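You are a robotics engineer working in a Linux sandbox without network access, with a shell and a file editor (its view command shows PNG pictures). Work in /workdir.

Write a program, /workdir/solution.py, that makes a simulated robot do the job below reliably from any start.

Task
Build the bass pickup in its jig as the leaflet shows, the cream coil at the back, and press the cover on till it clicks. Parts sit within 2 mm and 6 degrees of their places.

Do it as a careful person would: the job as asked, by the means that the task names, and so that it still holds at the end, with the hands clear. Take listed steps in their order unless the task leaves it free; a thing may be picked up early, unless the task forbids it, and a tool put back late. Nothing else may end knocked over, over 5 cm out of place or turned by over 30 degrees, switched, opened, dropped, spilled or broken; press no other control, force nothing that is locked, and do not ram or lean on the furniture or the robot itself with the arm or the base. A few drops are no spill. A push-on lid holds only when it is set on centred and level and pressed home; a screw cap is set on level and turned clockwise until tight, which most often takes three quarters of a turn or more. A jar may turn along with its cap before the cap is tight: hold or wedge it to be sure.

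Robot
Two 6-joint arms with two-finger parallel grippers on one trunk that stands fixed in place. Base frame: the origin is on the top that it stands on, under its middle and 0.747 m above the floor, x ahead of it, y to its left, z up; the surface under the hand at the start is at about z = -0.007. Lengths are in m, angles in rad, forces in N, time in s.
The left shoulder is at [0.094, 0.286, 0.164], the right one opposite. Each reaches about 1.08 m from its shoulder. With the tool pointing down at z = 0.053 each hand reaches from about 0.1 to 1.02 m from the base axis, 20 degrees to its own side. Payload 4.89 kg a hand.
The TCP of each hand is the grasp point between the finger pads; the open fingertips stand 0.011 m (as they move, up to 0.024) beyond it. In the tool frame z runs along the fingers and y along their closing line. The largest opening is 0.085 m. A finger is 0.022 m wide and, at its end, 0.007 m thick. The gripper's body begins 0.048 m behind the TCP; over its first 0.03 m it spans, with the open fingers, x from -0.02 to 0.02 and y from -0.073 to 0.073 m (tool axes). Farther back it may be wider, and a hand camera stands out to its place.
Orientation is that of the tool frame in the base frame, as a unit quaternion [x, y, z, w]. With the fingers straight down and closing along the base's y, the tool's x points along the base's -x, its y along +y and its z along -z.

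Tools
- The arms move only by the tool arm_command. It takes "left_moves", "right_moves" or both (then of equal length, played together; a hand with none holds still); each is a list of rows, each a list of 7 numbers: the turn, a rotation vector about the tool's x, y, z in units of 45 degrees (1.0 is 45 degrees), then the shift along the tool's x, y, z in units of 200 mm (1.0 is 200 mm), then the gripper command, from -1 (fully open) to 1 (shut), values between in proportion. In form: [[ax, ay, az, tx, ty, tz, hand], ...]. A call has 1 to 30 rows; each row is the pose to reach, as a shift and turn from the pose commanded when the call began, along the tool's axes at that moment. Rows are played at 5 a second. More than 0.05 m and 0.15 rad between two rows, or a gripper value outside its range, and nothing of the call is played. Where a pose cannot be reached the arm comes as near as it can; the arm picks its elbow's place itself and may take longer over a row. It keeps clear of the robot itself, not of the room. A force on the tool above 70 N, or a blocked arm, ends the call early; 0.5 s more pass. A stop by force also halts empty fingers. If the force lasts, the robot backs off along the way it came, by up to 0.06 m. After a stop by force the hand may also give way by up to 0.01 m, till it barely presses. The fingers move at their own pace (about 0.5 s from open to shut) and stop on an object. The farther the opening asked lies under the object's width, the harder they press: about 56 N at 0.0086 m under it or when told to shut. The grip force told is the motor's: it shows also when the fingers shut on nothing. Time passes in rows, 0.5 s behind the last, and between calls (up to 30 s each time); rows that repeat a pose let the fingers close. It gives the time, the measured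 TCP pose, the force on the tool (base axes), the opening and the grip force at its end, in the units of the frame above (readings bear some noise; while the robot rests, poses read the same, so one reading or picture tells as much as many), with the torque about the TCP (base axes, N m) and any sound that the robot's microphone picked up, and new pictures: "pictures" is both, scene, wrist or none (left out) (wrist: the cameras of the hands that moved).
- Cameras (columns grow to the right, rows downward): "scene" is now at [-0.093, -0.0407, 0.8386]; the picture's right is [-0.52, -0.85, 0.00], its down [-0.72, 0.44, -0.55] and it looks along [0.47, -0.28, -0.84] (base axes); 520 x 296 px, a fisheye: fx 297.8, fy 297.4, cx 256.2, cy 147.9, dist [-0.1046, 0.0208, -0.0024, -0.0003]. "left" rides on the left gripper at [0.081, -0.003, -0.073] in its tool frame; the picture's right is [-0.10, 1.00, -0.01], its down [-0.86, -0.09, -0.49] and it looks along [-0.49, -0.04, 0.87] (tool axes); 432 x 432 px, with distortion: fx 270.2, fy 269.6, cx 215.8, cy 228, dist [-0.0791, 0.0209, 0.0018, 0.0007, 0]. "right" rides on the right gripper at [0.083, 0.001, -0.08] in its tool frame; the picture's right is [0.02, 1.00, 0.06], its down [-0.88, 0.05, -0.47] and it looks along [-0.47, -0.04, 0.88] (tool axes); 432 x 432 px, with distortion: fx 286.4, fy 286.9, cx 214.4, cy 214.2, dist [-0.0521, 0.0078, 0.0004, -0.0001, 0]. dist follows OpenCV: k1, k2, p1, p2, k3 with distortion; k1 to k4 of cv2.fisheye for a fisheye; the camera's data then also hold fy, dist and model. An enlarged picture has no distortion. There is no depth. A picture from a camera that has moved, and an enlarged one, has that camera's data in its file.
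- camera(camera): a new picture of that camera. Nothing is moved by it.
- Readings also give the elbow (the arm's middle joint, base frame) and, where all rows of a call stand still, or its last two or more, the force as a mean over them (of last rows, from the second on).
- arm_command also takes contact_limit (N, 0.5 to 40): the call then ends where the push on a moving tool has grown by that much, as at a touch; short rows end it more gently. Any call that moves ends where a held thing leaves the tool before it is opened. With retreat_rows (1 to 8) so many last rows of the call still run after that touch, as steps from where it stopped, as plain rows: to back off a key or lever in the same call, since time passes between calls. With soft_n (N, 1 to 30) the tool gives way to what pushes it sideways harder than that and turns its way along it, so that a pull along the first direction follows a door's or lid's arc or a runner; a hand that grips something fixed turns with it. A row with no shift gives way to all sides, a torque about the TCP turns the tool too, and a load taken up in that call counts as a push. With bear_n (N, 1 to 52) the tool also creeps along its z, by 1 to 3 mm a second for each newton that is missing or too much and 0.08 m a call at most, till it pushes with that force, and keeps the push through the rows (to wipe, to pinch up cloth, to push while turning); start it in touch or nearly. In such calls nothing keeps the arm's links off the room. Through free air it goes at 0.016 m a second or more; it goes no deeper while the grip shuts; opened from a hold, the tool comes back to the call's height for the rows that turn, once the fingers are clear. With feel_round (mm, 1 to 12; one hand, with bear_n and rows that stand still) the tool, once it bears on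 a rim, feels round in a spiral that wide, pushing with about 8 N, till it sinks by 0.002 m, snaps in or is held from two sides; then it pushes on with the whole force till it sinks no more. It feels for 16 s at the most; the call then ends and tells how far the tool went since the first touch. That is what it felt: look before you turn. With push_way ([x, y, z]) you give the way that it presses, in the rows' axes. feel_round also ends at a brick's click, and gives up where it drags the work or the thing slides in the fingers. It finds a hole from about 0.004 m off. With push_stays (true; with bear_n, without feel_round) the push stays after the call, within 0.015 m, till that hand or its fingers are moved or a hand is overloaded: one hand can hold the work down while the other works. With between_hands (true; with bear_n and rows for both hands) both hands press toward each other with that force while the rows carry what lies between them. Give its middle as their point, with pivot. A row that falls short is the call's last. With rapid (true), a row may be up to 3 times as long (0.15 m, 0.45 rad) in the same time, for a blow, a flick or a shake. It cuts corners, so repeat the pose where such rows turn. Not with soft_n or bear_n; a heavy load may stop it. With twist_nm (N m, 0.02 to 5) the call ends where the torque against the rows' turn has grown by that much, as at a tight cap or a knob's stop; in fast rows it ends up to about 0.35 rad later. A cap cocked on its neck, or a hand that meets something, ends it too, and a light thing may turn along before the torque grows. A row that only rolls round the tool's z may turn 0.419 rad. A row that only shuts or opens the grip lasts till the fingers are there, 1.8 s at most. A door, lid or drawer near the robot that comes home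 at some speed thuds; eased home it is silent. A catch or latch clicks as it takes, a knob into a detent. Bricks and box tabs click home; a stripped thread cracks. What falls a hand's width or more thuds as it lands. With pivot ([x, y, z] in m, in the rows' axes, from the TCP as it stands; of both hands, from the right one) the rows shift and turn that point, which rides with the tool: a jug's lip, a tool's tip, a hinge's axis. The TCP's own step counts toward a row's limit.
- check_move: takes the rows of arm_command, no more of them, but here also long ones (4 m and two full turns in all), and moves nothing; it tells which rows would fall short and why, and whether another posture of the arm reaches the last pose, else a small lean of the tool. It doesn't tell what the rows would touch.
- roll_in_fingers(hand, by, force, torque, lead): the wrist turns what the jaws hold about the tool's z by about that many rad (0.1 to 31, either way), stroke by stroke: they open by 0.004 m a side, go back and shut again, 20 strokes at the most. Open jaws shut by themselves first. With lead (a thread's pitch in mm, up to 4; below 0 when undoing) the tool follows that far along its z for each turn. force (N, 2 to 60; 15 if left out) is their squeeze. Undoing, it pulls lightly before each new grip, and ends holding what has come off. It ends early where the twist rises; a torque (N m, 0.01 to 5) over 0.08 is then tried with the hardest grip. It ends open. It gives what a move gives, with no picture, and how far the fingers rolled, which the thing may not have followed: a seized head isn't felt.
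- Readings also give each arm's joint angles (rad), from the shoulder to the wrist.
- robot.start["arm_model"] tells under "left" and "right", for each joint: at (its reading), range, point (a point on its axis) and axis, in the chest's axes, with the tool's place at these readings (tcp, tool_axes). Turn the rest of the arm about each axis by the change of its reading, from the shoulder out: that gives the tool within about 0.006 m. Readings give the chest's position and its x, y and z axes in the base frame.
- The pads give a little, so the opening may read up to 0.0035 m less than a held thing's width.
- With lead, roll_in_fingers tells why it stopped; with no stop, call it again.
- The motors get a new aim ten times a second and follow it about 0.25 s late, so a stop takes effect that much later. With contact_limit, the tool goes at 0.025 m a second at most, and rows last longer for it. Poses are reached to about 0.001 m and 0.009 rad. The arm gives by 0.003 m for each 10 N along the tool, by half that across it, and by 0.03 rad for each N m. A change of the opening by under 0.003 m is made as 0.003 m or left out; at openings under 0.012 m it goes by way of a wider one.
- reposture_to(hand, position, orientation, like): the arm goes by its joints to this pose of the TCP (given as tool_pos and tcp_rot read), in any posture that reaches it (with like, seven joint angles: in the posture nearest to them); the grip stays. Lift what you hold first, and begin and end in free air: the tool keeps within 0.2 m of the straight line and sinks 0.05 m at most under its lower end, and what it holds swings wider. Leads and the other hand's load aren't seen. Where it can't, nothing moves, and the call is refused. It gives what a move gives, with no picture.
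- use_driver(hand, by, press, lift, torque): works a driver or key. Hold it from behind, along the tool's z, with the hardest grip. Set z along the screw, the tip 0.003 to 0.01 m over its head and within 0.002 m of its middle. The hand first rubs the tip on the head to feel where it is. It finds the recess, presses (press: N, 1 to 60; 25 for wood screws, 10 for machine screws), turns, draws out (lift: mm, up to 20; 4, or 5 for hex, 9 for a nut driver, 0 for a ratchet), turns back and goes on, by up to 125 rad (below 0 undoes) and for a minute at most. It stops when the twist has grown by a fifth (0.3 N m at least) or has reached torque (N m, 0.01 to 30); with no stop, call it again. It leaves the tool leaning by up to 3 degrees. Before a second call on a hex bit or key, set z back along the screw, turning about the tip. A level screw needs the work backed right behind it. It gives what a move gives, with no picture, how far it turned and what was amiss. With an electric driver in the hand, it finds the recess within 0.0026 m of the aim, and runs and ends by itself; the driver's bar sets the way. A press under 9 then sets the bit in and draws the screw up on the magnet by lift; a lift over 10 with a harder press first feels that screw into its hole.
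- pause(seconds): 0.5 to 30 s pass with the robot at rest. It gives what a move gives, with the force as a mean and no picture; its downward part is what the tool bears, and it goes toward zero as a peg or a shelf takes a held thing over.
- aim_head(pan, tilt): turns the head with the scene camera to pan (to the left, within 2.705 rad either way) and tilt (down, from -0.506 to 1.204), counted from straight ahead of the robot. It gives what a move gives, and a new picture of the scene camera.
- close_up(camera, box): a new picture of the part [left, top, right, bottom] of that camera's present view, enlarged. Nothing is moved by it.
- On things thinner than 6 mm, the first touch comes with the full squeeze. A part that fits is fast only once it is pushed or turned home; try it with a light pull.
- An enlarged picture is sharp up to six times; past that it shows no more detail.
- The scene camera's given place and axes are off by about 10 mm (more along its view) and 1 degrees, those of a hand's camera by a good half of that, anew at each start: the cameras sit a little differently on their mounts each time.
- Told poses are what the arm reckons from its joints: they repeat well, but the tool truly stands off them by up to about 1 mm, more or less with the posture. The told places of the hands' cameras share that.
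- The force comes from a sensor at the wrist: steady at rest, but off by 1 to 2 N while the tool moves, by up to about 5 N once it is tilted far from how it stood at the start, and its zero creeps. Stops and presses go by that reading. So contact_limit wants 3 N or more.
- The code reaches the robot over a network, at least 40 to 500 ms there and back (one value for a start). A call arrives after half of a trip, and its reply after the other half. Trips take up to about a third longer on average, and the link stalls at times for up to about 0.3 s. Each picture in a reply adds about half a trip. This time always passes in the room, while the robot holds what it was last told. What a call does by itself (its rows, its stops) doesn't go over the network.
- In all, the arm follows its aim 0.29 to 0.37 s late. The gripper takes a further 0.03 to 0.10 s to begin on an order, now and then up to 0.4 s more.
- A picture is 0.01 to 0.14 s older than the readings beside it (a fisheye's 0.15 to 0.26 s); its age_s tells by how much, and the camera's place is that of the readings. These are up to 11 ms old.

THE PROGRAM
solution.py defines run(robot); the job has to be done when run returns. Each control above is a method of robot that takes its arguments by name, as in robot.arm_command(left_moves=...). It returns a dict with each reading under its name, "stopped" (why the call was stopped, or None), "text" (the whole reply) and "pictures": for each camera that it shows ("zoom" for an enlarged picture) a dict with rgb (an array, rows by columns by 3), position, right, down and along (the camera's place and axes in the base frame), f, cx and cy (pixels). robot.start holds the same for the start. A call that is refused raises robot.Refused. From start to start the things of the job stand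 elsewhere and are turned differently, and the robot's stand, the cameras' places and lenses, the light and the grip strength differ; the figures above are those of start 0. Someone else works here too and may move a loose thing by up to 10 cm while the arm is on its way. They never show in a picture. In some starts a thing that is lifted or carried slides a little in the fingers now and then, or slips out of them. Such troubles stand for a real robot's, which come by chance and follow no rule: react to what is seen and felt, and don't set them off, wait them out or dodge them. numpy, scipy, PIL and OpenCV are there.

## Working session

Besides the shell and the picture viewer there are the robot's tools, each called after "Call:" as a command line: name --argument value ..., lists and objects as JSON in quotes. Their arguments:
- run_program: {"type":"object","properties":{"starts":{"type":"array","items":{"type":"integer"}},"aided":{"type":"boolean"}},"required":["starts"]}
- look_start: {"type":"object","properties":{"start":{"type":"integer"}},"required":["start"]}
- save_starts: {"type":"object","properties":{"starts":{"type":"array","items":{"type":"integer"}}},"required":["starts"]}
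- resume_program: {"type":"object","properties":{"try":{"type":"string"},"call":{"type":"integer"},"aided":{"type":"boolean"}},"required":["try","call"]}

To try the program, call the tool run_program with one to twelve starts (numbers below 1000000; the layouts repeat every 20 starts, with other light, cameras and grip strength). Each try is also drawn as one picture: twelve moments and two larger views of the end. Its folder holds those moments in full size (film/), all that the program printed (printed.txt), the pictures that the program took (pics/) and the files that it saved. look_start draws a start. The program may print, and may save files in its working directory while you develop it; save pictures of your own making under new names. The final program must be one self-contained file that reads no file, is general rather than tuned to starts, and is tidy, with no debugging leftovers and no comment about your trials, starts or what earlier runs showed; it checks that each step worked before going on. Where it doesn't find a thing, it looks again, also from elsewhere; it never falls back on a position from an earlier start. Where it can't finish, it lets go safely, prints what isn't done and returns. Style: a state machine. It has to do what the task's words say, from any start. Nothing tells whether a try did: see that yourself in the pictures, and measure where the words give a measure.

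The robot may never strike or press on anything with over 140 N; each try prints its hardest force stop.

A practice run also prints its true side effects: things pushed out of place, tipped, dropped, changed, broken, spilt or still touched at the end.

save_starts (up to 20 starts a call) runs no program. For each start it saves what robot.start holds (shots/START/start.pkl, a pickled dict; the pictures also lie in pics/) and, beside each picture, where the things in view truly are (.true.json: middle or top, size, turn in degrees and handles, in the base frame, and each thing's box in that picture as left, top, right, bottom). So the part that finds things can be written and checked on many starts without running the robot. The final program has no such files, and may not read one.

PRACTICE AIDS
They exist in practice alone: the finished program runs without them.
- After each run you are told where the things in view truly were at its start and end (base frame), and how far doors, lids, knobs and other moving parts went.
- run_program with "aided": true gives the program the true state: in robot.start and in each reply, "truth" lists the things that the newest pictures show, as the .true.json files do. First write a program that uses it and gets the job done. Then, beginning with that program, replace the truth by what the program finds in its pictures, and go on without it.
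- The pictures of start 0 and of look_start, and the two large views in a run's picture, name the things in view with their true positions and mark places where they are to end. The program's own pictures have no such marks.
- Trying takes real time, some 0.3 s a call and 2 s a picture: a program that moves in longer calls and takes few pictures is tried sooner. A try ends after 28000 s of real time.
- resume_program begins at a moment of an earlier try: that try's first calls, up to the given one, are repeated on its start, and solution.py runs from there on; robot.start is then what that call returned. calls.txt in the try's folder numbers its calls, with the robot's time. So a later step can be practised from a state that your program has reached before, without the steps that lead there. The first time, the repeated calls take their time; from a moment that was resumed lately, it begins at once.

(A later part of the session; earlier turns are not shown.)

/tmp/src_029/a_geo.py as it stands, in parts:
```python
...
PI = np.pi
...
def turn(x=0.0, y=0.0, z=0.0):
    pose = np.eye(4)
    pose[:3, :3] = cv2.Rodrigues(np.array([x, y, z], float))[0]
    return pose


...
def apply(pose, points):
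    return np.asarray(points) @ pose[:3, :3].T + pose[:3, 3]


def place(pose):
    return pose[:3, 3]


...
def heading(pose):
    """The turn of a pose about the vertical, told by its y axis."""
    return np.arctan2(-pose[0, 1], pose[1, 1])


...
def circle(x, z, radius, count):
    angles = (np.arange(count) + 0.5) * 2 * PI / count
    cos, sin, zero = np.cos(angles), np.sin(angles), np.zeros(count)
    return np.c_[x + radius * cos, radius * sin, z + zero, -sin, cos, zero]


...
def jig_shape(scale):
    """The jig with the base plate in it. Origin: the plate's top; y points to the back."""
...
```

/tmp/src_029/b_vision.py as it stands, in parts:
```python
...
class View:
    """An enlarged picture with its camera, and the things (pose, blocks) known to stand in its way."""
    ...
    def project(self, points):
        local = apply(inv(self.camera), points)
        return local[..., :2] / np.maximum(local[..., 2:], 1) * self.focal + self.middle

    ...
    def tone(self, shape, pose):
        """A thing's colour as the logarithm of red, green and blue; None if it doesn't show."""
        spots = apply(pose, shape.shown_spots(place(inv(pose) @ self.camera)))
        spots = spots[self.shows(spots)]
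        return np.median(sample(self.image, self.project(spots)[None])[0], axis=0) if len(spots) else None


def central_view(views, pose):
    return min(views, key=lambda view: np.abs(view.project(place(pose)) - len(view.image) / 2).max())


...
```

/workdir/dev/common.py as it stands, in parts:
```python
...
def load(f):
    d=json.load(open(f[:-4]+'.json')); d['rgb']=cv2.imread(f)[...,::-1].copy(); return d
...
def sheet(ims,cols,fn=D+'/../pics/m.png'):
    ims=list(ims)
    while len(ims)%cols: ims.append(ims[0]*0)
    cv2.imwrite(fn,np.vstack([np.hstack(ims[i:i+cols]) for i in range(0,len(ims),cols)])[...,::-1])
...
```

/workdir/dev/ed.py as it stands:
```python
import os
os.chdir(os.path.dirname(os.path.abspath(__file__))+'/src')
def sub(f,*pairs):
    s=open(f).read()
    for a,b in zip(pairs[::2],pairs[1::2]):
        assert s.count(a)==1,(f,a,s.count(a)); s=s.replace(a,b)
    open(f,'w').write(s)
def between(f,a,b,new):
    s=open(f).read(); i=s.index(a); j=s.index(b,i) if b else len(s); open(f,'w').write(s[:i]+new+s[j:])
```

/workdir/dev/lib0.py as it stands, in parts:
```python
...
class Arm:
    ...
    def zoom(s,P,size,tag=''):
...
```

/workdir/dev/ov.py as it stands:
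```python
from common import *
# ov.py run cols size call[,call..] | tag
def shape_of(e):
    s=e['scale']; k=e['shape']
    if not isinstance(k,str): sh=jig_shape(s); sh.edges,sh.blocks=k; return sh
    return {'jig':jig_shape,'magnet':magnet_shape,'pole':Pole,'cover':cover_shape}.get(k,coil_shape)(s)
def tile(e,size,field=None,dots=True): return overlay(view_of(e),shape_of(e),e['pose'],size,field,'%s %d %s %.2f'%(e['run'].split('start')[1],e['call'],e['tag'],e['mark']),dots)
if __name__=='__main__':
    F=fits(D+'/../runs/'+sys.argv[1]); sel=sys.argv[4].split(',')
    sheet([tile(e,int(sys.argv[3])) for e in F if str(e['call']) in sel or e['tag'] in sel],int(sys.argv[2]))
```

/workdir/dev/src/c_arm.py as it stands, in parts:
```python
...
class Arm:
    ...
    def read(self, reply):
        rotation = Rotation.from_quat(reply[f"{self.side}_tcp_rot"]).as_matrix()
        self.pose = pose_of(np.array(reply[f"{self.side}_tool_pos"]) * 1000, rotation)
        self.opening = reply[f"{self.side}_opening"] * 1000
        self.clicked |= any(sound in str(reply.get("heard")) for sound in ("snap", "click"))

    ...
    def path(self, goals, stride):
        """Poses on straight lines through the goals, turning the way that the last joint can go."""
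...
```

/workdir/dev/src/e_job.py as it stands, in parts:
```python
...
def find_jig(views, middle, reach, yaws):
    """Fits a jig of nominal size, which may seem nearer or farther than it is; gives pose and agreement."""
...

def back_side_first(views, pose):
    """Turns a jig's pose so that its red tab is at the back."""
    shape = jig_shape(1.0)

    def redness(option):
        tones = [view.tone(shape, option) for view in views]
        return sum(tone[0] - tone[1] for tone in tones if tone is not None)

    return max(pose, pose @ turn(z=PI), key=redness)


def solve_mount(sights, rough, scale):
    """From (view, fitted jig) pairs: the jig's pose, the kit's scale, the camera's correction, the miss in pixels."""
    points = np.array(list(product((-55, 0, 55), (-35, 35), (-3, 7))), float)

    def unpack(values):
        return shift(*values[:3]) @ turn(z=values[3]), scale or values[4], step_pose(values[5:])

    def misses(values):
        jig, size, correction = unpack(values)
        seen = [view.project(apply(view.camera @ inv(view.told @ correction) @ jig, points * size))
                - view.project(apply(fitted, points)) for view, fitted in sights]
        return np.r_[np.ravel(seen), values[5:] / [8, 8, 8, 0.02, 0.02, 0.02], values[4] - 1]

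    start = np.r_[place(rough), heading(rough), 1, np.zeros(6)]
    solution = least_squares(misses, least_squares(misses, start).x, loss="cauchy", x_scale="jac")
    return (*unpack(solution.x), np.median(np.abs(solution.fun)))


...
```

Call:
run_program --starts '[10,11,12,13,14,15,16,17,18,19]'

```text
start 10: the program ran to its end; ended at 550 s after 406 calls; force stops 0; side effects: none; picture: runs/031_start10/film.png
truly, at the start (base frame, m): bar magnet middle [0.167, 0.235, 0.014], turned -96.0 degrees; cream coil middle [0.152, 0.17, 0.011], turned -11.0 degrees; black coil middle [0.302, 0.167, 0.011], turned 170.0 degrees; pickup cover middle [0.364, 0.001, 0.016], turned -135.0 degrees; pickup leaflet middle [0.534, 0.012, 0.125], turned -96.0 degrees; pickup kit board middle [0.258, 0.041, 0.006], turned -96.0 degrees
truly, at the end (base frame, m): cream coil middle [0.227, 0.044, 0.032], turned 84.0 degrees; black coil middle [0.204, 0.046, 0.032], turned -96.0 degrees; pole piece middle [0.204, 0.056, 0.03], turned 30.0 degrees; pole piece middle [0.203, 0.037, 0.03], turned -91.0 degrees; pole piece middle [0.2, 0.019, 0.03], turned 149.0 degrees; pole piece middle [0.206, 0.073, 0.03], turned 73.0 degrees; pole piece middle [0.226, 0.035, 0.03], turned -41.0 degrees; pole piece middle [0.228, 0.053, 0.03], turned 38.0 degrees; pole piece middle [0.229, 0.071, 0.03], turned -16.0 degrees; pole piece middle [0.224, 0.017, 0.03], turned 96.0 degrees; pickup cover middle [0.215, 0.045, 0.03], turned 84.0 degrees; pickup base plate middle [0.215, 0.045, 0.023], turned -96.0 degrees; pickup kit board middle [0.258, 0.041, 0.006], turned -96.0 degrees; pickup leaflet middle [0.534, 0.012, 0.125], turned -96.0 degrees
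The pickup is built and its cover has clicked home.

start 11: the program ran to its end; ended at 622 s after 373 calls; force stops 0; side effects: none; picture: runs/031_start11/film.png
truly, at the start (base frame, m): bar magnet middle [0.241, 0.242, 0.02], turned 98.0 degrees; cream coil middle [0.274, 0.146, 0.016], turned 17.0 degrees; black coil middle [0.362, 0.245, 0.016], turned -86.0 degrees; pole piece middle [0.423, 0.163, 0.021], turned 113.0 degrees; pole piece middle [0.475, 0.122, 0.021], turned 23.0 degrees; pole piece middle [0.514, -0.007, 0.021], turned 62.0 degrees; pole piece middle [0.444, -0.055, 0.021], turned 73.0 degrees; pickup cover middle [0.432, 0.094, 0.021], turned 95.0 degrees; pickup leaflet middle [0.638, 0.076, 0.129], turned -86.0 degrees; blue band t-shirt middle [0.72, 0.474, 0.039], its own corners (two of the hem, then the upper outer ends) [[0.702, 0.585, -0.001], [0.744, 0.459, -0.002], [0.59, 0.557, -0.002], [0.777, 0.55, -0.002]], the middle of its top edge [0.699, 0.346, 0.0], 13% lying open; pickup kit board middle [0.361, 0.055, 0.011], turned -86.0 degrees; pickup base plate middle [0.317, 0.052, 0.029], turned -86.0 degrees
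truly, at the end (base frame, m): cream coil middle [0.329, 0.053, 0.038], turned 94.0 degrees; black coil middle [0.305, 0.051, 0.038], turned -86.0 degrees; pole piece middle [0.328, 0.062, 0.036], turned -141.0 degrees; pole piece middle [0.331, 0.024, 0.036], turned 118.0 degrees; pole piece middle [0.307, 0.023, 0.036], turned -74.0 degrees; pole piece middle [0.306, 0.041, 0.036], turned 177.0 degrees; pole piece middle [0.33, 0.043, 0.036], turned 118.0 degrees; pole piece middle [0.305, 0.061, 0.036], turned 127.0 degrees; pole piece middle [0.303, 0.079, 0.036], turned 134.0 degrees; pole piece middle [0.327, 0.081, 0.036], turned -62.0 degrees; pickup cover middle [0.317, 0.052, 0.036], turned 94.0 degrees; pickup base plate middle [0.317, 0.052, 0.029], turned -86.0 degrees; pickup kit board middle [0.361, 0.055, 0.011], turned -86.0 degrees; pickup leaflet middle [0.638, 0.076, 0.129], turned -86.0 degrees
The pickup is built and its cover has clicked home.

start 12: the program ran to its end; ended at 562 s after 418 calls; force stops 0; side effects: none; picture: runs/031_start12/film.png
truly, at the start (base frame, m): bar magnet middle [0.244, 0.113, 0.019], turned -83.0 degrees; cream coil middle [0.307, 0.12, 0.016], turned -83.0 degrees; black coil middle [0.317, 0.055, 0.016], turned -170.0 degrees; pole piece middle [0.223, -0.173, 0.01], turned 149.0 degrees; pole piece middle [0.487, -0.199, 0.021], turned 7.0 degrees; pole piece middle [0.438, -0.123, 0.021], turned 148.0 degrees; pole piece middle [0.27, -0.218, 0.021], turned 61.0 degrees; pickup cover middle [0.414, -0.055, 0.021], turned 107.0 degrees; pickup base plate middle [0.333, -0.061, 0.028], turned -83.0 degrees; pickup kit board middle [0.376, -0.055, 0.011], turned -83.0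 degrees; pickup leaflet middle [0.656, 0.001, 0.13], turned -85.0 degrees
truly, at the end (base frame, m): bar magnet middle [0.334, -0.061, 0.026], turned -83.0 degrees; cream coil middle [0.346, -0.06, 0.037], turned -83.0 degrees; black coil middle [0.323, -0.062, 0.037], turned -83.0 degrees; pole piece middle [0.342, -0.033, 0.035], turned -140.0 degrees; pole piece middle [0.322, -0.053, 0.035], turned -29.0 degrees; pole piece middle [0.347, -0.068, 0.035], turned 110.0 degrees; pole piece middle [0.344, -0.051, 0.035], turned -141.0 degrees; pole piece middle [0.319, -0.035, 0.035], turned 39.0 degrees; pole piece middle [0.349, -0.087, 0.035], turned -64.0 degrees; pole piece middle [0.323, -0.071, 0.035], turned -169.0 degrees; pole piece middle [0.326, -0.089, 0.035], turned -94.0 degrees; pickup cover middle [0.334, -0.061, 0.035], turned 97.0 degrees; pickup base plate middle [0.334, -0.061, 0.028], turned -83.0 degrees; pickup kit board middle [0.376, -0.056, 0.011], turned -83.0 degrees; pickup leaflet middle [0.656, 0.001, 0.13], turned -85.0 degrees
The pickup is built and its cover has clicked home.

start 13: the program ran to its end; ended at 477 s after 350 calls; force stops 0; side effects: none; picture: runs/031_start13/film.png
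truly, at the start (base frame, m): bar magnet middle [0.219, 0.228, 0.017], turned -96.0 degrees; cream coil middle [0.282, 0.222, 0.014], turned -96.0 degrees; black coil middle [0.307, 0.147, 0.014], turned -2.0 degrees; pole piece middle [0.475, 0.085, 0.019], turned 135.0 degrees; pole piece middle [0.388, -0.133, 0.019], turned -161.0 degrees; pickup cover middle [0.367, -0.029, 0.019], turned 144.0 degrees; pickup leaflet middle [0.602, 0.027, 0.128], turned -99.0 degrees; blue band t-shirt middle [0.738, 0.383, 0.037], its own corners (two of the hem, then the upper outer ends) [[0.74, 0.496, -0.003], [0.759, 0.364, -0.004], [0.625, 0.488, -0.003], [0.808, 0.449, -0.004]], the middle of its top edge [0.695, 0.261, -0.002], 13% lying open; pickup kit board middle [0.312, 0.034, 0.009], turned -96.0 degrees
truly, at the end (base frame, m): cream coil middle [0.28, 0.037, 0.035], turned -96.0 degrees; black coil middle [0.257, 0.04, 0.035], turned 84.0 degrees; pole piece middle [0.254, 0.012, 0.033], turned -155.0 degrees; pole piece middle [0.256, 0.03, 0.033], turned 93.0 degrees; pole piece middle [0.278, 0.01, 0.033], turned -173.0 degrees; pole piece middle [0.259, 0.049, 0.033], turned -107.0 degrees; pole piece middle [0.279, 0.028, 0.033], turned -42.0 degrees; pole piece middle [0.283, 0.065, 0.033], turned 141.0 degrees; pole piece middle [0.26, 0.067, 0.033], turned -179.0 degrees; pole piece middle [0.281, 0.047, 0.033], turned 30.0 degrees; pickup cover middle [0.269, 0.039, 0.033], turned -95.0 degrees; pickup base plate middle [0.269, 0.039, 0.026], turned -96.0 degrees; pickup kit board middle [0.312, 0.034, 0.009], turned -96.0 degrees; pickup leaflet middle [0.602, 0.027, 0.128], turned -99.0 degrees
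The pickup is built and its cover has clicked home.

start 14: the program ran to its end; ended at 536 s after 395 calls; force stops 0; side effects: none; picture: runs/031_start14/film.png
truly, at the start (base frame, m): bar magnet middle [0.241, 0.182, 0.016], turned -89.0 degrees; cream coil middle [0.304, 0.183, 0.013], turned -89.0 degrees; black coil middle [0.399, 0.098, 0.013], turned -107.0 degrees; pole piece middle [0.258, -0.286, 0.018], turned -121.0 degrees; pole piece middle [0.36, -0.129, 0.018], turned 64.0 degrees; pole piece middle [0.241, 0.071, 0.018], turned -41.0 degrees; pole piece middle [0.372, -0.342, 0.007], turned 31.0 degrees; pole piece middle [0.245, -0.141, 0.018], turned 153.0 degrees; pole piece middle [0.389, -0.153, 0.018], turned 149.0 degrees; pickup cover middle [0.417, -0.005, 0.018], turned -166.0 degrees; pickup base plate middle [0.313, 0.0, 0.025], turned -89.0 degrees; pickup kit board middle [0.356, 0.001, 0.008], turned -89.0 degrees; pickup leaflet middle [0.634, 0.007, 0.127], turned -89.0 degrees
truly, at the end (base frame, m): bar magnet middle [0.314, 0.001, 0.024], turned -89.0 degrees; cream coil middle [0.325, 0.001, 0.034], turned -89.0 degrees; black coil middle [0.301, 0.0, 0.034], turned -89.0 degrees; pole piece middle [0.301, 0.028, 0.032], turned -32.0 degrees; pole piece middle [0.326, -0.027, 0.032], turned 125.0 degrees; pole piece middle [0.325, -0.009, 0.032], turned -9.0 degrees; pole piece middle [0.301, 0.01, 0.032], turned 138.0 degrees; pole piece middle [0.302, -0.027, 0.032], turned -98.0 degrees; pole piece middle [0.324, 0.028, 0.032], turned -146.0 degrees; pole piece middle [0.302, -0.009, 0.032], turned -122.0 degrees; pole piece middle [0.325, 0.01, 0.032], turned -137.0 degrees;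 pickup cover middle [0.313, 0.001, 0.032], turned -89.0 degrees; pickup base plate middle [0.313, 0.001, 0.025], turned -89.0 degrees; pickup kit board middle [0.356, 0.001, 0.008], turned -89.0 degrees; pickup leaflet middle [0.634, 0.007, 0.127], turned -89.0 degrees
The pickup is built and its cover has clicked home.

start 15: the program ran to its end; ended at 555 s after 385 calls; force stops 0; side effects: none; picture: runs/031_start15/film.png
truly, at the start (base frame, m): bar magnet middle [0.203, 0.225, 0.018], turned -91.0 degrees; cream coil middle [0.268, 0.224, 0.014], turned -91.0 degrees; black coil middle [0.332, 0.223, 0.014], turned -91.0 degrees; pickup cover middle [0.419, 0.032, 0.02], turned -25.0 degrees; pickup leaflet middle [0.592, 0.029, 0.128], turned -91.0 degrees; blue band t-shirt middle [0.711, 0.417, 0.037], its own corners (two of the hem, then the upper outer ends) [[0.704, 0.529, -0.003], [0.733, 0.4, -0.004], [0.589, 0.512, -0.003], [0.774, 0.488, -0.004]], the middle of its top edge [0.677, 0.292, -0.002], 13% lying open; pickup kit board middle [0.314, 0.034, 0.009], turned -91.0 degrees; pickup base plate middle [0.269, 0.035, 0.027], turned -91.0 degrees
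truly, at the end (base frame, m): cream coil middle [0.282, 0.034, 0.036], turned -91.0 degrees; black coil middle [0.258, 0.034, 0.036], turned -91.0 degrees; pole piece middle [0.282, 0.062, 0.034], turned -60.0 degrees; pole piece middle [0.282, 0.044, 0.034], turned 31.0 degrees; pole piece middle [0.281, 0.006, 0.034], turned -147.0 degrees; pole piece middle [0.281, 0.024, 0.034], turned 123.0 degrees; pole piece middle [0.258, 0.025, 0.034], turned -102.0 degrees; pole piece middle [0.258, 0.044, 0.034], turned -11.0 degrees; pole piece middle [0.259, 0.063, 0.034], turned 14.0 degrees; pole piece middle [0.258, 0.006, 0.034], turned -123.0 degrees; pickup cover middle [0.27, 0.034, 0.034], turned -91.0 degrees; pickup base plate middle [0.27, 0.034, 0.027], turned -91.0 degrees; pickup kit board middle [0.314, 0.034, 0.009], turned -91.0 degrees; pickup leaflet middle [0.592, 0.029, 0.128], turned -91.0 degrees
The pickup is built and its cover has clicked home.

start 16: the program ran to its end; ended at 638 s after 428 calls; force stops 0; side effects: none; picture: runs/031_start16/film.png
truly, at the start (base frame, m): bar magnet middle [0.227, 0.262, 0.013], turned -86.0 degrees; cream coil middle [0.251, 0.178, 0.009], turned 179.0 degrees; black coil middle [0.354, 0.27, 0.009], turned -86.0 degrees; pole piece middle [0.39, -0.078, 0.015], turned 163.0 degrees; pole piece middle [0.448, -0.003, 0.015], turned -103.0 degrees; pole piece middle [0.399, -0.04, 0.015], turned 36.0 degrees; pickup cover middle [0.476, 0.053, 0.015], turned -69.0 degrees; pickup leaflet middle [0.628, 0.102, 0.123], turned -86.0 degrees; blue band t-shirt middle [0.715, 0.499, 0.032], its own corners (two of the hem, then the upper outer ends) [[0.698, 0.61, -0.008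], [0.738, 0.484, -0.008], [0.585, 0.584, -0.008], [0.772, 0.575, -0.008]], the middle of its top edge [0.692, 0.371, -0.006], 13% lying open; pickup kit board middle [0.351, 0.084, 0.004], turned -86.0 degrees; pickup base plate middle [0.307, 0.081, 0.022], turned -86.0 degrees
truly, at the end (base frame, m): cream coil middle [0.296, 0.081, 0.031], turned -86.0 degrees; black coil middle [0.319, 0.083, 0.031], turned -86.0 degrees; pole piece middle [0.319, 0.092, 0.029], turned -145.0 degrees; pole piece middle [0.295, 0.109, 0.029], turned -14.0 degrees; pole piece middle [0.322, 0.055, 0.029], turned -136.0 degrees; pole piece middle [0.32, 0.073, 0.029], turned -37.0 degrees; pole piece middle [0.298, 0.053, 0.029], turned 172.0 degrees; pole piece middle [0.317, 0.11, 0.029], turned 45.0 degrees; pole piece middle [0.296, 0.09, 0.029], turned 128.0 degrees; pole piece middle [0.297, 0.072, 0.029], turned 103.0 degrees; pickup cover middle [0.308, 0.082, 0.029], turned -86.0 degrees; pickup base plate middle [0.308, 0.082, 0.022], turned -86.0 degrees; pickup kit board middle [0.351, 0.084, 0.004], turned -86.0 degrees; pickup leaflet middle [0.667, 0.088, 0.123], turned -79.0 degrees
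The pickup is built and its cover has clicked home.

start 17: the program ran to its end; ended at 658 s after 436 calls; force stops 0; side effects: none; picture: runs/031_start17/film.png
truly, at the start (base frame, m): bar magnet middle [0.164, 0.178, 0.019], turned 89.0 degrees; cream coil middle [0.118, 0.179, 0.015], turned 81.0 degrees; black coil middle [0.277, 0.169, 0.015], turned -97.0 degrees; pickup cover middle [0.357, -0.001, 0.021], turned 122.0 degrees; pickup leaflet middle [0.534, -0.003, 0.13], turned -99.0 degrees; blue band t-shirt middle [0.673, 0.331, 0.039], its own corners (two of the hem, then the upper outer ends) [[0.677, 0.444, -0.001], [0.694, 0.312, -0.002], [0.561, 0.438, -0.002], [0.744, 0.396, -0.002]], the middle of its top edge [0.628, 0.21, 0.0], 13% lying open
truly, at the end (base frame, m): cream coil middle [0.21, -0.009, 0.037], turned 83.0 degrees; black coil middle [0.187, -0.006, 0.037], turned -97.0 degrees; pole piece middle [0.211, 0.001, 0.035], turned -99.0 degrees; pole piece middle [0.186, -0.015, 0.035], turned -179.0 degrees; pole piece middle [0.184, -0.033, 0.035], turned -105.0 degrees; pole piece middle [0.188, 0.003, 0.035], turned -151.0 degrees; pole piece middle [0.191, 0.022, 0.035], turned -41.0 degrees; pole piece middle [0.207, -0.036, 0.035], turned -85.0 degrees; pole piece middle [0.209, -0.018, 0.035], turned -43.0 degrees; pole piece middle [0.213, 0.019, 0.035], turned -109.0 degrees; pickup cover middle [0.199, -0.007, 0.035], turned 84.0 degrees; pickup base plate middle [0.199, -0.007, 0.028], turned -97.0 degrees; pickup kit board middle [0.242, -0.012, 0.01], turned -97.0 degrees; pickup leaflet middle [0.534, -0.003, 0.13], turned -99.0 degrees
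The pickup is built and its cover has clicked home.

start 18: the program ran to its end; ended at 724 s after 491 calls; force stops 0; side effects: none; picture: runs/031_start18/film.png
truly, at the start (base frame, m): bar magnet middle [0.198, 0.121, 0.012], turned 91.0 degrees; cream coil middle [0.246, 0.06, 0.008], turned -74.0 degrees; black coil middle [0.319, 0.125, 0.008], turned -88.0 degrees; pole piece middle [0.359, -0.217, 0.014], turned -8.0 degrees; pole piece middle [0.442, -0.213, 0.014], turned 125.0 degrees; pole piece middle [0.454, -0.022, 0.014], turned -159.0 degrees; pickup cover middle [0.383, -0.091, 0.013], turned 159.0 degrees; pickup leaflet middle [0.586, -0.035, 0.123], turned -89.0 degrees; blue band t-shirt middle [0.687, 0.352, 0.032], its own corners (two of the hem, then the upper outer ends) [[0.674, 0.463, -0.008], [0.711, 0.336, -0.008], [0.561, 0.44, -0.008], [0.747, 0.426, -0.008]], the middle of its top edge [0.661, 0.225, -0.006], 13% lying open; pickup kit board middle [0.311, -0.052, 0.004], turned -88.0 degrees; pickup base plate middle [0.27, -0.053, 0.021], turned -88.0 degrees
truly, at the end (base frame, m): cream coil middle [0.281, -0.053, 0.029], turned -88.0 degrees; black coil middle [0.259, -0.054, 0.029], turned -88.0 degrees; pole piece middle [0.259, -0.062, 0.027], turned 23.0 degrees; pole piece middle [0.283, -0.079, 0.027], turned 82.0 degrees; pole piece middle [0.28, -0.027, 0.027], turned 69.0 degrees; pole piece middle [0.281, -0.044, 0.027], turned -162.0 degrees; pole piece middle [0.282, -0.061, 0.027], turned 20.0 degrees; pole piece middle [0.26, -0.08, 0.027], turned -166.0 degrees; pole piece middle [0.258, -0.027, 0.027], turned -98.0 degrees; pole piece middle [0.259, -0.044, 0.027],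 turned -78.0 degrees; pickup cover middle [0.27, -0.054, 0.027], turned 92.0 degrees; pickup base plate middle [0.27, -0.054, 0.021], turned -88.0 degrees; pickup kit board middle [0.311, -0.052, 0.004], turned -88.0 degrees; pickup leaflet middle [0.586, -0.035, 0.123], turned -89.0 degrees
The pickup is built and its cover has clicked home.

start 19: the program ran to its end; ended at 553 s after 405 calls; force stops 0; side effects: none; picture: runs/031_start19/film.png
truly, at the start (base frame, m): bar magnet middle [0.179, 0.25, 0.022], turned 90.0 degrees; cream coil middle [0.141, 0.214, 0.018], turned 91.0 degrees; black coil middle [0.234, 0.178, 0.018], turned -123.0 degrees; pole piece middle [0.448, -0.048, 0.024], turned -58.0 degrees; pickup cover middle [0.362, 0.116, 0.024], turned -174.0 degrees; pickup leaflet middle [0.583, 0.105, 0.132], turned -91.0 degrees; pickup kit board middle [0.298, 0.063, 0.013], turned -88.0 degrees; pickup base plate middle [0.254, 0.061, 0.031], turned -88.0 degrees
truly, at the end (base frame, m): cream coil middle [0.266, 0.061, 0.04], turned 92.0 degrees; black coil middle [0.243, 0.061, 0.04], turned -88.0 degrees; pole piece middle [0.266, 0.089, 0.038], turned -77.0 degrees; pole piece middle [0.242, 0.089, 0.038], turned 149.0 degrees; pole piece middle [0.267, 0.034, 0.038], turned -12.0 degrees; pole piece middle [0.243, 0.07, 0.038], turned -43.0 degrees; pole piece middle [0.244, 0.033, 0.038], turned -115.0 degrees; pole piece middle [0.266, 0.071, 0.038], turned 39.0 degrees; pole piece middle [0.267, 0.052, 0.038], turned -32.0 degrees; pole piece middle [0.243, 0.051, 0.038], turned -100.0 degrees; pickup cover middle [0.255, 0.061, 0.038], turned 92.0 degrees; pickup base plate middle [0.255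, 0.061, 0.031], turned -88.0 degrees; pickup kit board middle [0.298, 0.063, 0.013], turned -88.0 degrees; pickup leaflet middle [0.583, 0.105, 0.132], turned -91.0 degrees
The pickup is built and its cover has clicked home.
```

View /workdir/runs/031_start16/film.png

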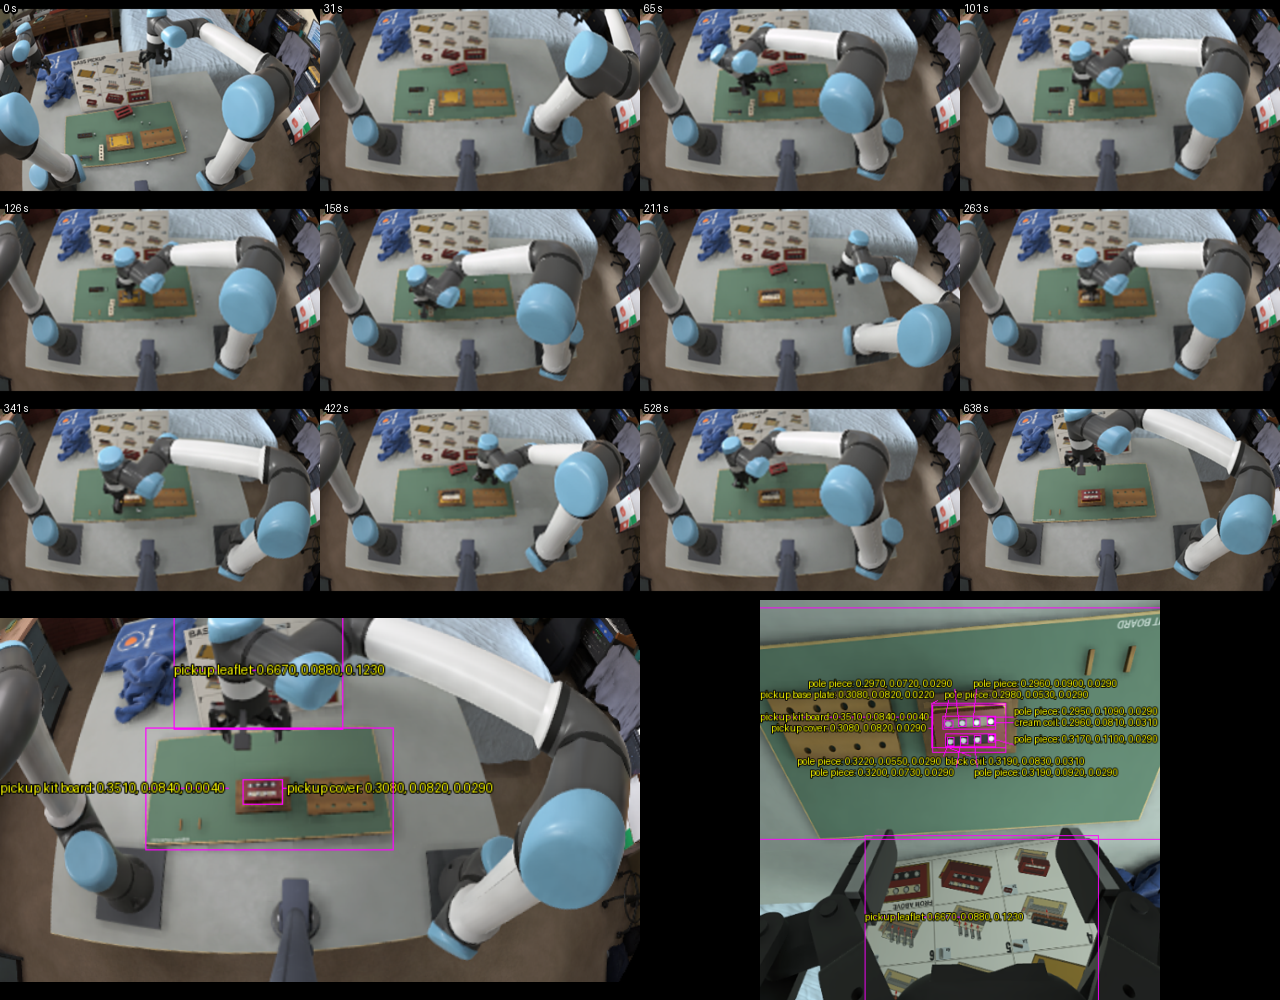

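```bash
cd /workdir/runs/031_start16; ls; ls pics | head -30; head -30 calls.txt | cut -c1-220; cat /workdir/dev/rp.py; cat /workdir/dev/om.py; cat /workdir/dev/w3.py
```

```text
calls.txt
film
film.png
pics
printed.txt
solution.py
000_left.json
000_left.png
000_right.json
000_right.png
000_scene.json
000_scene.png
009_scene.json
009_scene.png
010_zoom.json
010_zoom.png
011_zoom.json
011_zoom.png
012_zoom.json
012_zoom.png
013_zoom.json
013_zoom.png
014_zoom.json
014_zoom.png
015_zoom.json
015_zoom.png
021_zoom.json
021_zoom.png
023_zoom.json
023_zoom.png
026_zoom.json
026_zoom.png
029_zoom.json
029_zoom.png
031_zoom.json
031_zoom.png
1 1.4 s arm_command
2 7.1 s arm_command
3 10.2 s arm_command
4 11.4 s arm_command
5 16.4 s arm_command
6 18.2 s arm_command
7 19.5 s aim_head
8 19.8 s close_up
9 20.1 s close_up
10 20.5 s close_up
11 20.8 s close_up
12 21.1 s close_up
13 21.4 s close_up
14 31.4 s arm_command
15 35.5 s arm_command
16 39.9 s arm_command
17 40.1 s close_up
18 42.9 s arm_command
19 43.1 s close_up
20 45.9 s arm_command
21 46.1 s close_up
22 51.4 s arm_command
23 51.6 s close_up
24 55.0 s arm_command
25 55.2 s close_up
26 58.2 s arm_command
27 58.5 s close_up
28 61.5 s arm_command
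29 61.7 s close_up
30 65.0 s arm_command
from ov import *
import re
def bench_of(d):
    l=[l for l in open(d+'/dev.log') if ' CAL ' in l][0]
    p=np.array(re.search(r'\[(.*?)\]',l).group(1).split(),float); sc=float(re.search(r'scale (\S+)',l).group(1))/100
    j=[e for e in fits(d) if e['tag']=='jig'][0]
    return Bench(shift(*p)@turn(z=heading(j['pose'])),sc)
def job_of(d):
    j=Job.__new__(Job); j.bench=bench_of(d); j.target=None; return j
def kind_of(j,name): return [s.kind for s in j.bench.steps if s.kind.name==name][0]
def head_of(d):
    l=[l for l in open(d+'/dev.log') if ' head ' in l][0]
    corr=step_pose(np.array(re.search(r'\[(.*?)\]',l).group(1).split(),float)/MR)
    fs=sorted(glob.glob(d+'/pics/*_zoom.png'),key=lambda f:int(os.path.basename(f).split('_')[0]))[:6]
    return corr,[View(load(f),corr) for f in fs]
def all_runs(pat=('01[3-9]_*','0[2-9]*')):
    return [d for p in pat for d in sorted(glob.glob(D+'/../runs/'+p)) if os.path.exists(d+'/fits.pkl') and ' head ' in open(d+'/dev.log').read() and ' jig [' in open(d+'/dev.log').read()]
from ov import *
# om.py cols size field run:calls ...
ims=[]
for a in sys.argv[4:]:
    r,sel=a.split(':'); F=fits(glob.glob(D+'/../runs/'+r.replace('_','_start'))[0])
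    ims+=[tile(e,int(sys.argv[2]),int(sys.argv[3]) or None) for e in F if str(e['call']) in sel.split(',')]
sheet(ims,int(sys.argv[1]))
from common import *
import re
ims=[]
for d in sorted(glob.glob(D+'/../runs/'+sys.argv[1]+'_*')):
    fs=sorted(glob.glob(d+'/pics/*zoom.png'),key=lambda f:int(os.path.basename(f).split('_')[0]))[:6]
    ps=[load(f) for f in fs]; vs=[View(p,np.eye(4)) for p in ps]
    r,m=find_jig(vs,np.array([300,0,20]),(280,400),np.arange(0,PI,.06)); r=back_side_first(vs,r)
    L=levelled(r)@shift(0,205,-25.6)@turn(x=-0.45)
    u,w=np.meshgrid(np.arange(-270,270,1.1),np.arange(370,-20,-1.1))
    P=apply(L,np.dstack([u,0*u,w])); im=np.zeros((*u.shape,3),np.uint8)
    for p,v in zip(ps,vs):
        px=v.project(P); ok=v.frames(px); im[ok]=sample(p['rgb'],px)[ok]
    cv2.putText(im,d.split('start')[1],(2,14),0,.5,(255,255,0),1); ims.append(im)
sheet(ims,4)
```

```bash
cd /workdir/dev; cat common.py; cat > w9.py <<'EOF'
from common import *
ims=[]
for d in sorted(glob.glob(D+'/../runs/'+sys.argv[1])):
    fs=sorted(glob.glob(d+'/pics/*zoom.png'),key=lambda f:int(os.path.basename(f).split('_')[0]))[:6]
    ps=[load(f) for f in fs]; vs=[View(p,np.eye(4)) for p in ps]
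    r,m=find_jig(vs,np.array([300,0,20]),(280,400),np.arange(0,PI,.06)); r=back_side_first(vs,r)
    sh=jig_shape(1.0)
    red=[[None if t is None else round(float(t[0]-t[1]),2) for t in [v.tone(sh,o) for v in vs]] for o in (r,r@turn(z=PI))]
    print(d.split('/')[-1],place(r).round(),round(np.degrees(heading(r))),round(m,2),red)
    v=central_view(vs,r); p=ps[vs.index(v)]
    c=v.project(place(r)).astype(int); k=4; h=60
    im=cv2.getRectSubPix(p['rgb'],(4*h,3*h),tuple(map(float,c))); im=cv2.resize(im,None,fx=2,fy=2,interpolation=cv2.INTER_CUBIC)
    for o,col in ((r,(0,255,255)),(r@turn(z=PI),(0,0,255))):
        for q in v.project(apply(o,sh.spots)):
            cv2.circle(im,tuple(((q-c)*2+(4*h,3*h)).astype(int)),1,col,-1)
    cv2.putText(im,d.split('start')[1],(2,14),0,.5,(255,255,0),1); ims.append(im)
sheet(ims,3)
EOF
python w9.py '031_*'
```

```text
import json,glob,time,pickle,sys,os
D=os.path.dirname(os.path.abspath(__file__))
for f in sorted(glob.glob(D+'/src/[a-z]_*.py')): exec(compile(open(f).read(),f,'exec'))
np.set_printoptions(precision=2,suppress=True,linewidth=190,legacy='1.25')
MR = np.array([1, 1, 1, 1e3, 1e3, 1e3])
def note(*a): print(*[round(float(x), 2) if isinstance(x, (float, np.floating)) else x for x in a])
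def keep(*a): pass
def load(f):
    d=json.load(open(f[:-4]+'.json')); d['rgb']=cv2.imread(f)[...,::-1].copy(); return d
def rgb(v): return np.clip(np.exp(v.image)-25,0,255).astype(np.uint8)
def overlay(v,shape,pose,size=380,field=None,text='',dots=True):
    c=v.project(place(pose)); k=size/(field*v.pixels_per_mm(pose)) if field else size/len(v.image)
    M=np.array([[k,0,size/2-k*c[0]],[0,k,size/2-k*c[1]]]) if field else np.array([[k,0,0],[0,k,0]])
    im=cv2.warpAffine(getattr(v,'rgb',None) if hasattr(v,'rgb') else rgb(v),M,(size,size),flags=cv2.INTER_CUBIC)
    if dots:
      for p in v.project(apply(pose,v.outline(shape,pose)[:,:3])): cv2.circle(im,tuple(np.round(M@np.r_[p,1]*8).astype(int)),6,(0,255,255),-1,cv2.LINE_AA,3)
    cv2.putText(im,text,(2,12),0,.4,(255,255,0),1); return im
def sheet(ims,cols,fn=D+'/../pics/m.png'):
    ims=list(ims)
    while len(ims)%cols: ims.append(ims[0]*0)
    cv2.imwrite(fn,np.vstack([np.hstack(ims[i:i+cols]) for i in range(0,len(ims),cols)])[...,::-1])
def fits(run):
    out=[]
    with open(run+'/fits.pkl','rb') as f:
        while True:
            try: e=pickle.load(f); e['run']=run; out.append(e)
            except EOFError: return out
def view_of(e):
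    n=[int(l.split()[0]) for l in open(e['run']+'/calls.txt') if 'close_up' in l].index(e['call'])
    p=load(sorted(glob.glob(e['run']+'/pics/*_zoom.png'),key=lambda f:int(os.path.basename(f).split('_')[0]))[n]); v=View(p,np.eye(4),e['screens']); v.camera=e['camera']; v.rgb=p['rgb']; return v
031_start10 [214.  38.  59.] -97 0.79 [[None, 0.6, None, None, 0.62, None], [None, 0.17, None, None, None, None]]
031_start11 [312.  43.  70.] -86 0.79 [[None, None, None, None, 0.58, None], [None, 0.16, None, None, 0.15, None]]
031_start12 [333. -75.  42.] -84 0.78 [[None, None, None, None, 0.83, 0.83], [None, 0.21, None, None, 0.21, None]]
031_start13 [272.  51.  52.] -95 0.8 [[None, 0.58, None, None, 0.58, None], [None, 0.12, None, None, 0.12, None]]
031_start14 [318.   4.  31.] -88 0.79 [[None, None, None, None, 0.67, None], [None, 0.16, None, None, 0.16, None]]
031_start15 [266.  32.  58.] -92 0.78 [[None, 0.63, None, None, 0.62, None], [None, 0.18, None, None, 0.17, None]]
031_start16 [313.  92.  47.] 94 0.8 [[0.18, 0.18, None, 0.18, 0.18, None], [None, None, None, None, 0.66, None]]
031_start17 [190.  -2.  53.] -96 0.78 [[None, 0.55, None, None, None, None], [None, 0.04, None, None, None, None]]
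031_start18 [275. -67. -20.] -89 0.75 [[None, 0.63, None, None, 0.62, 0.63], [None, 0.22, None, None, 0.21, None]]
031_start19 [231.  74.  52.] -88 0.75 [[None, 0.68, None, None, 0.69, None], [0.29, 0.29, None, 0.29, 0.29, None]]
```

View /workdir/pics/m.png

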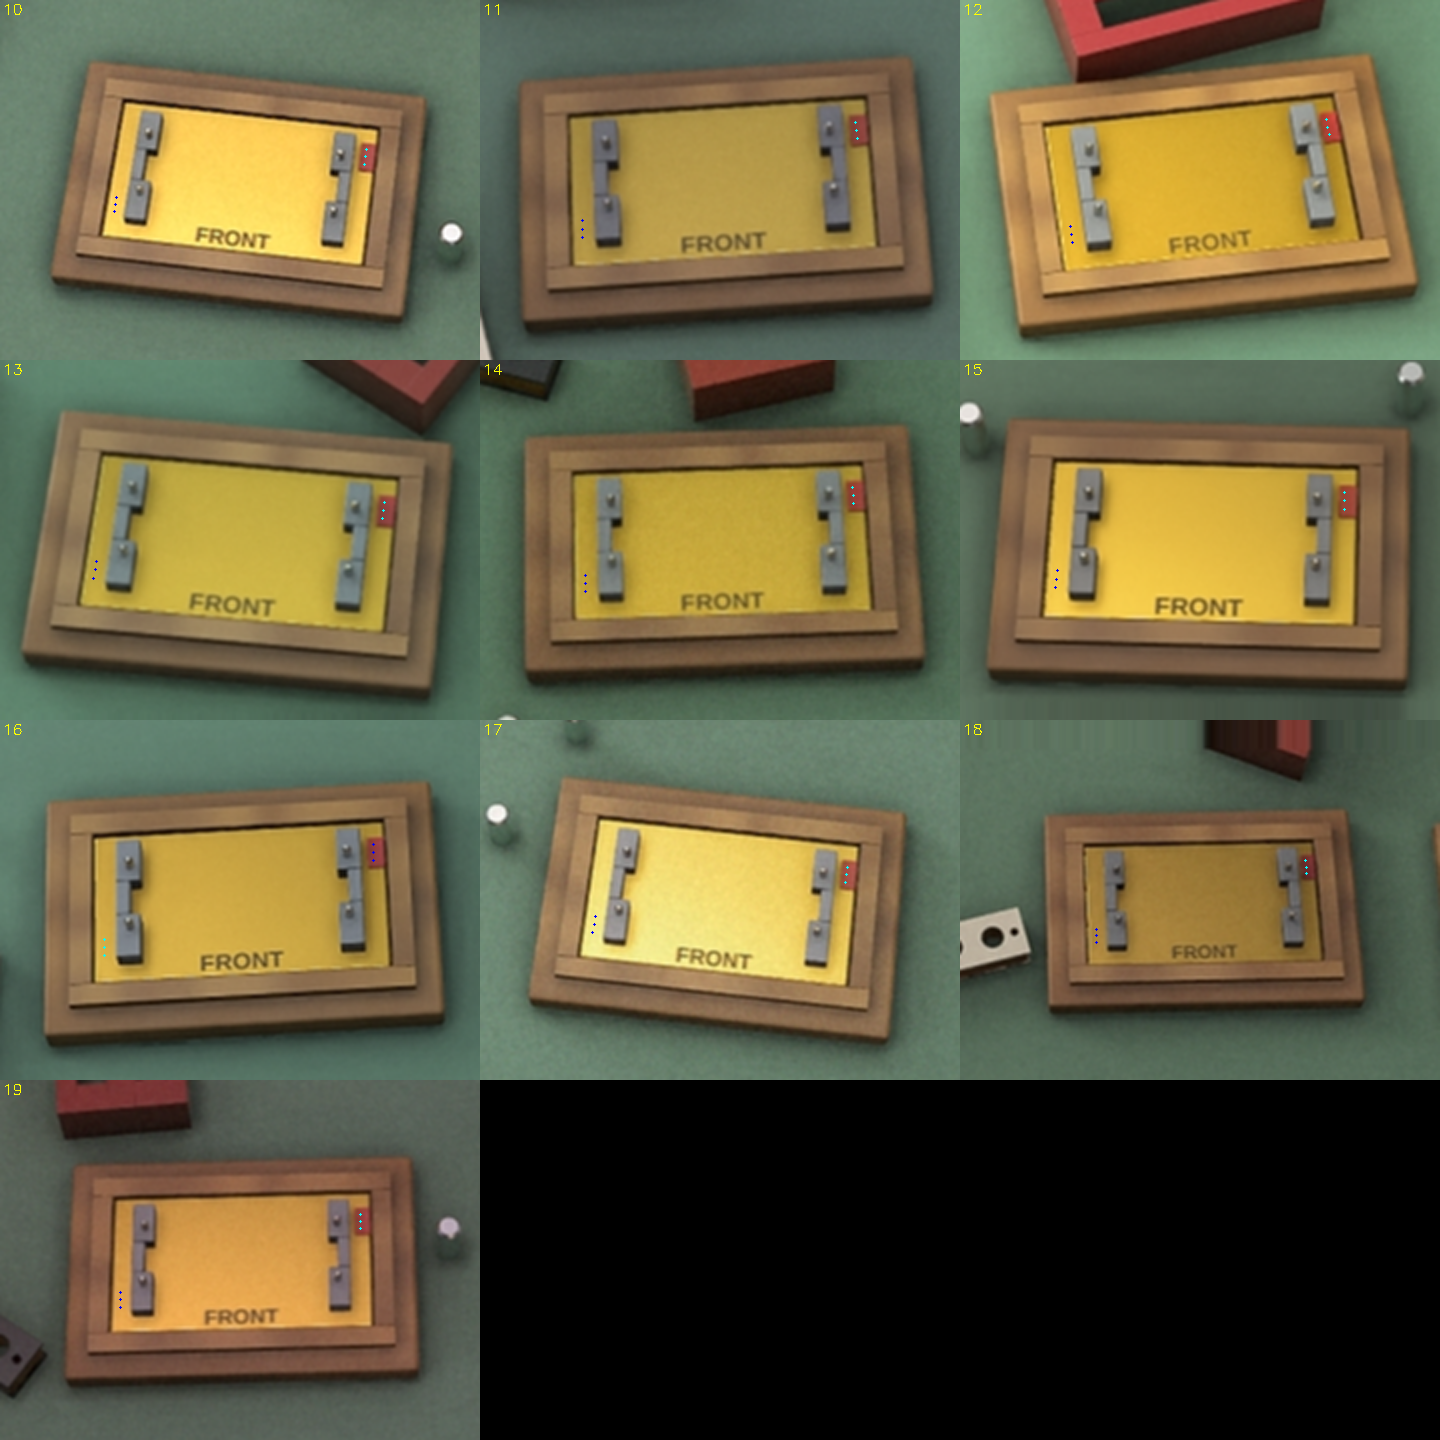

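```bash
cd /workdir/dev; cat > /tmp/e.py <<'EOF'
from ed import *
import glob
f=[f for f in glob.glob('src/*.py') if 'def back_side_first' in open(f).read()][0]
s=open(f).read()
old=s[s.index('def back_side_first'):s.index('def solve_mount')]
new='''def back_side_first(views, pose):
    """Turns a jig's pose so that its red tab is at the back. If no tab shows, the back is away from the robot."""
    shape = jig_shape(1.0)

    def evidence(option):
        tones = [view.tone(shape, option) for view in views]
        return max((tone[0] - tone[1] for tone in tones if tone is not None), default=0.2) + 0.1 * option[0, 1]

    return max(pose, pose @ turn(z=PI), key=evidence)


'''
open(f,'w').write(s.replace(old,new))
EOF
PYTHONPATH=. python /tmp/e.py; python w9.py '0[2-3]*' | cut -c1-50 | awk '{print $1, $(NF-2), $(NF-1), $NF, $0}' | sed -E 's/.*(0[0-9]+_start[0-9]+) \[.*\] (-?[0-9]+) (0\.[0-9]+).*/\1:\2:\3/' | tr '\n' ' '; python w3.py 031
```

```text
020_start24:-84:0.77 020_start26:-84:0.8 020_start28:-97:0.82 020_start29:-96:0.8 021_start26:-84:0.79 021_start29:-96:0.81 022_start1:-84:0.77 022_start40:-88:0.77 022_start41:-85:0.76 022_start42:-93:0.79 022_start44:-85:0.78 022_start45:-84:0.78 022_start47:-95:0.83 022_start48:-96:0.79 022_start63:-95:0.79 022_start66:-85:0.81 023_start49:-95:0.81 023_start60:-87:0.73 023_start61:-85:0.77 023_start62:-93:0.78 023_start64:-85:0.76 023_start65:-84:0.79 023_start67:-96:0.81 023_start68:-97:0.8 023_start83:-97:0.8 023_start86:-84:0.78 024_start103:-97:0.77 024_start106:-84:0.78 024_start69:-96:0.78 024_start80:-87:0.77 024_start81:-83:0.76 024_start82:-93:0.77 024_start84:-84:0.77 024_start85:-84:0.79 024_start87:-94:0.79 024_start88:-97:0.82 025_start88:0:0.0 Traceback (most recent call last):
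  File "/tmp/e.py", line 3, in <module>
    f=[f for f in glob.glob('src/*.py') if 'def back_side_first' in open(f).read()][0]
      ~~~~~~~~~~~~~~~~~~~~~~~~~~~~~~~~~~~~~~~~~~~~~~~~~~~~~~~~~~~~~~~~~~~~~~~~~~~~~^^^
IndexError: list index out of range
Traceback (most recent call last):
  File "/workdir/dev/w9.py", line 10, in <module>
    v=central_view(vs,r); p=ps[vs.index(v)]
  File "/workdir/dev/src/b_vision.py", line 106, in central_view
    return min(views, key=lambda view: np.abs(view.project(place(pose)) - len(view.image) / 2).max())
ValueError: min() iterable argument is empty
```

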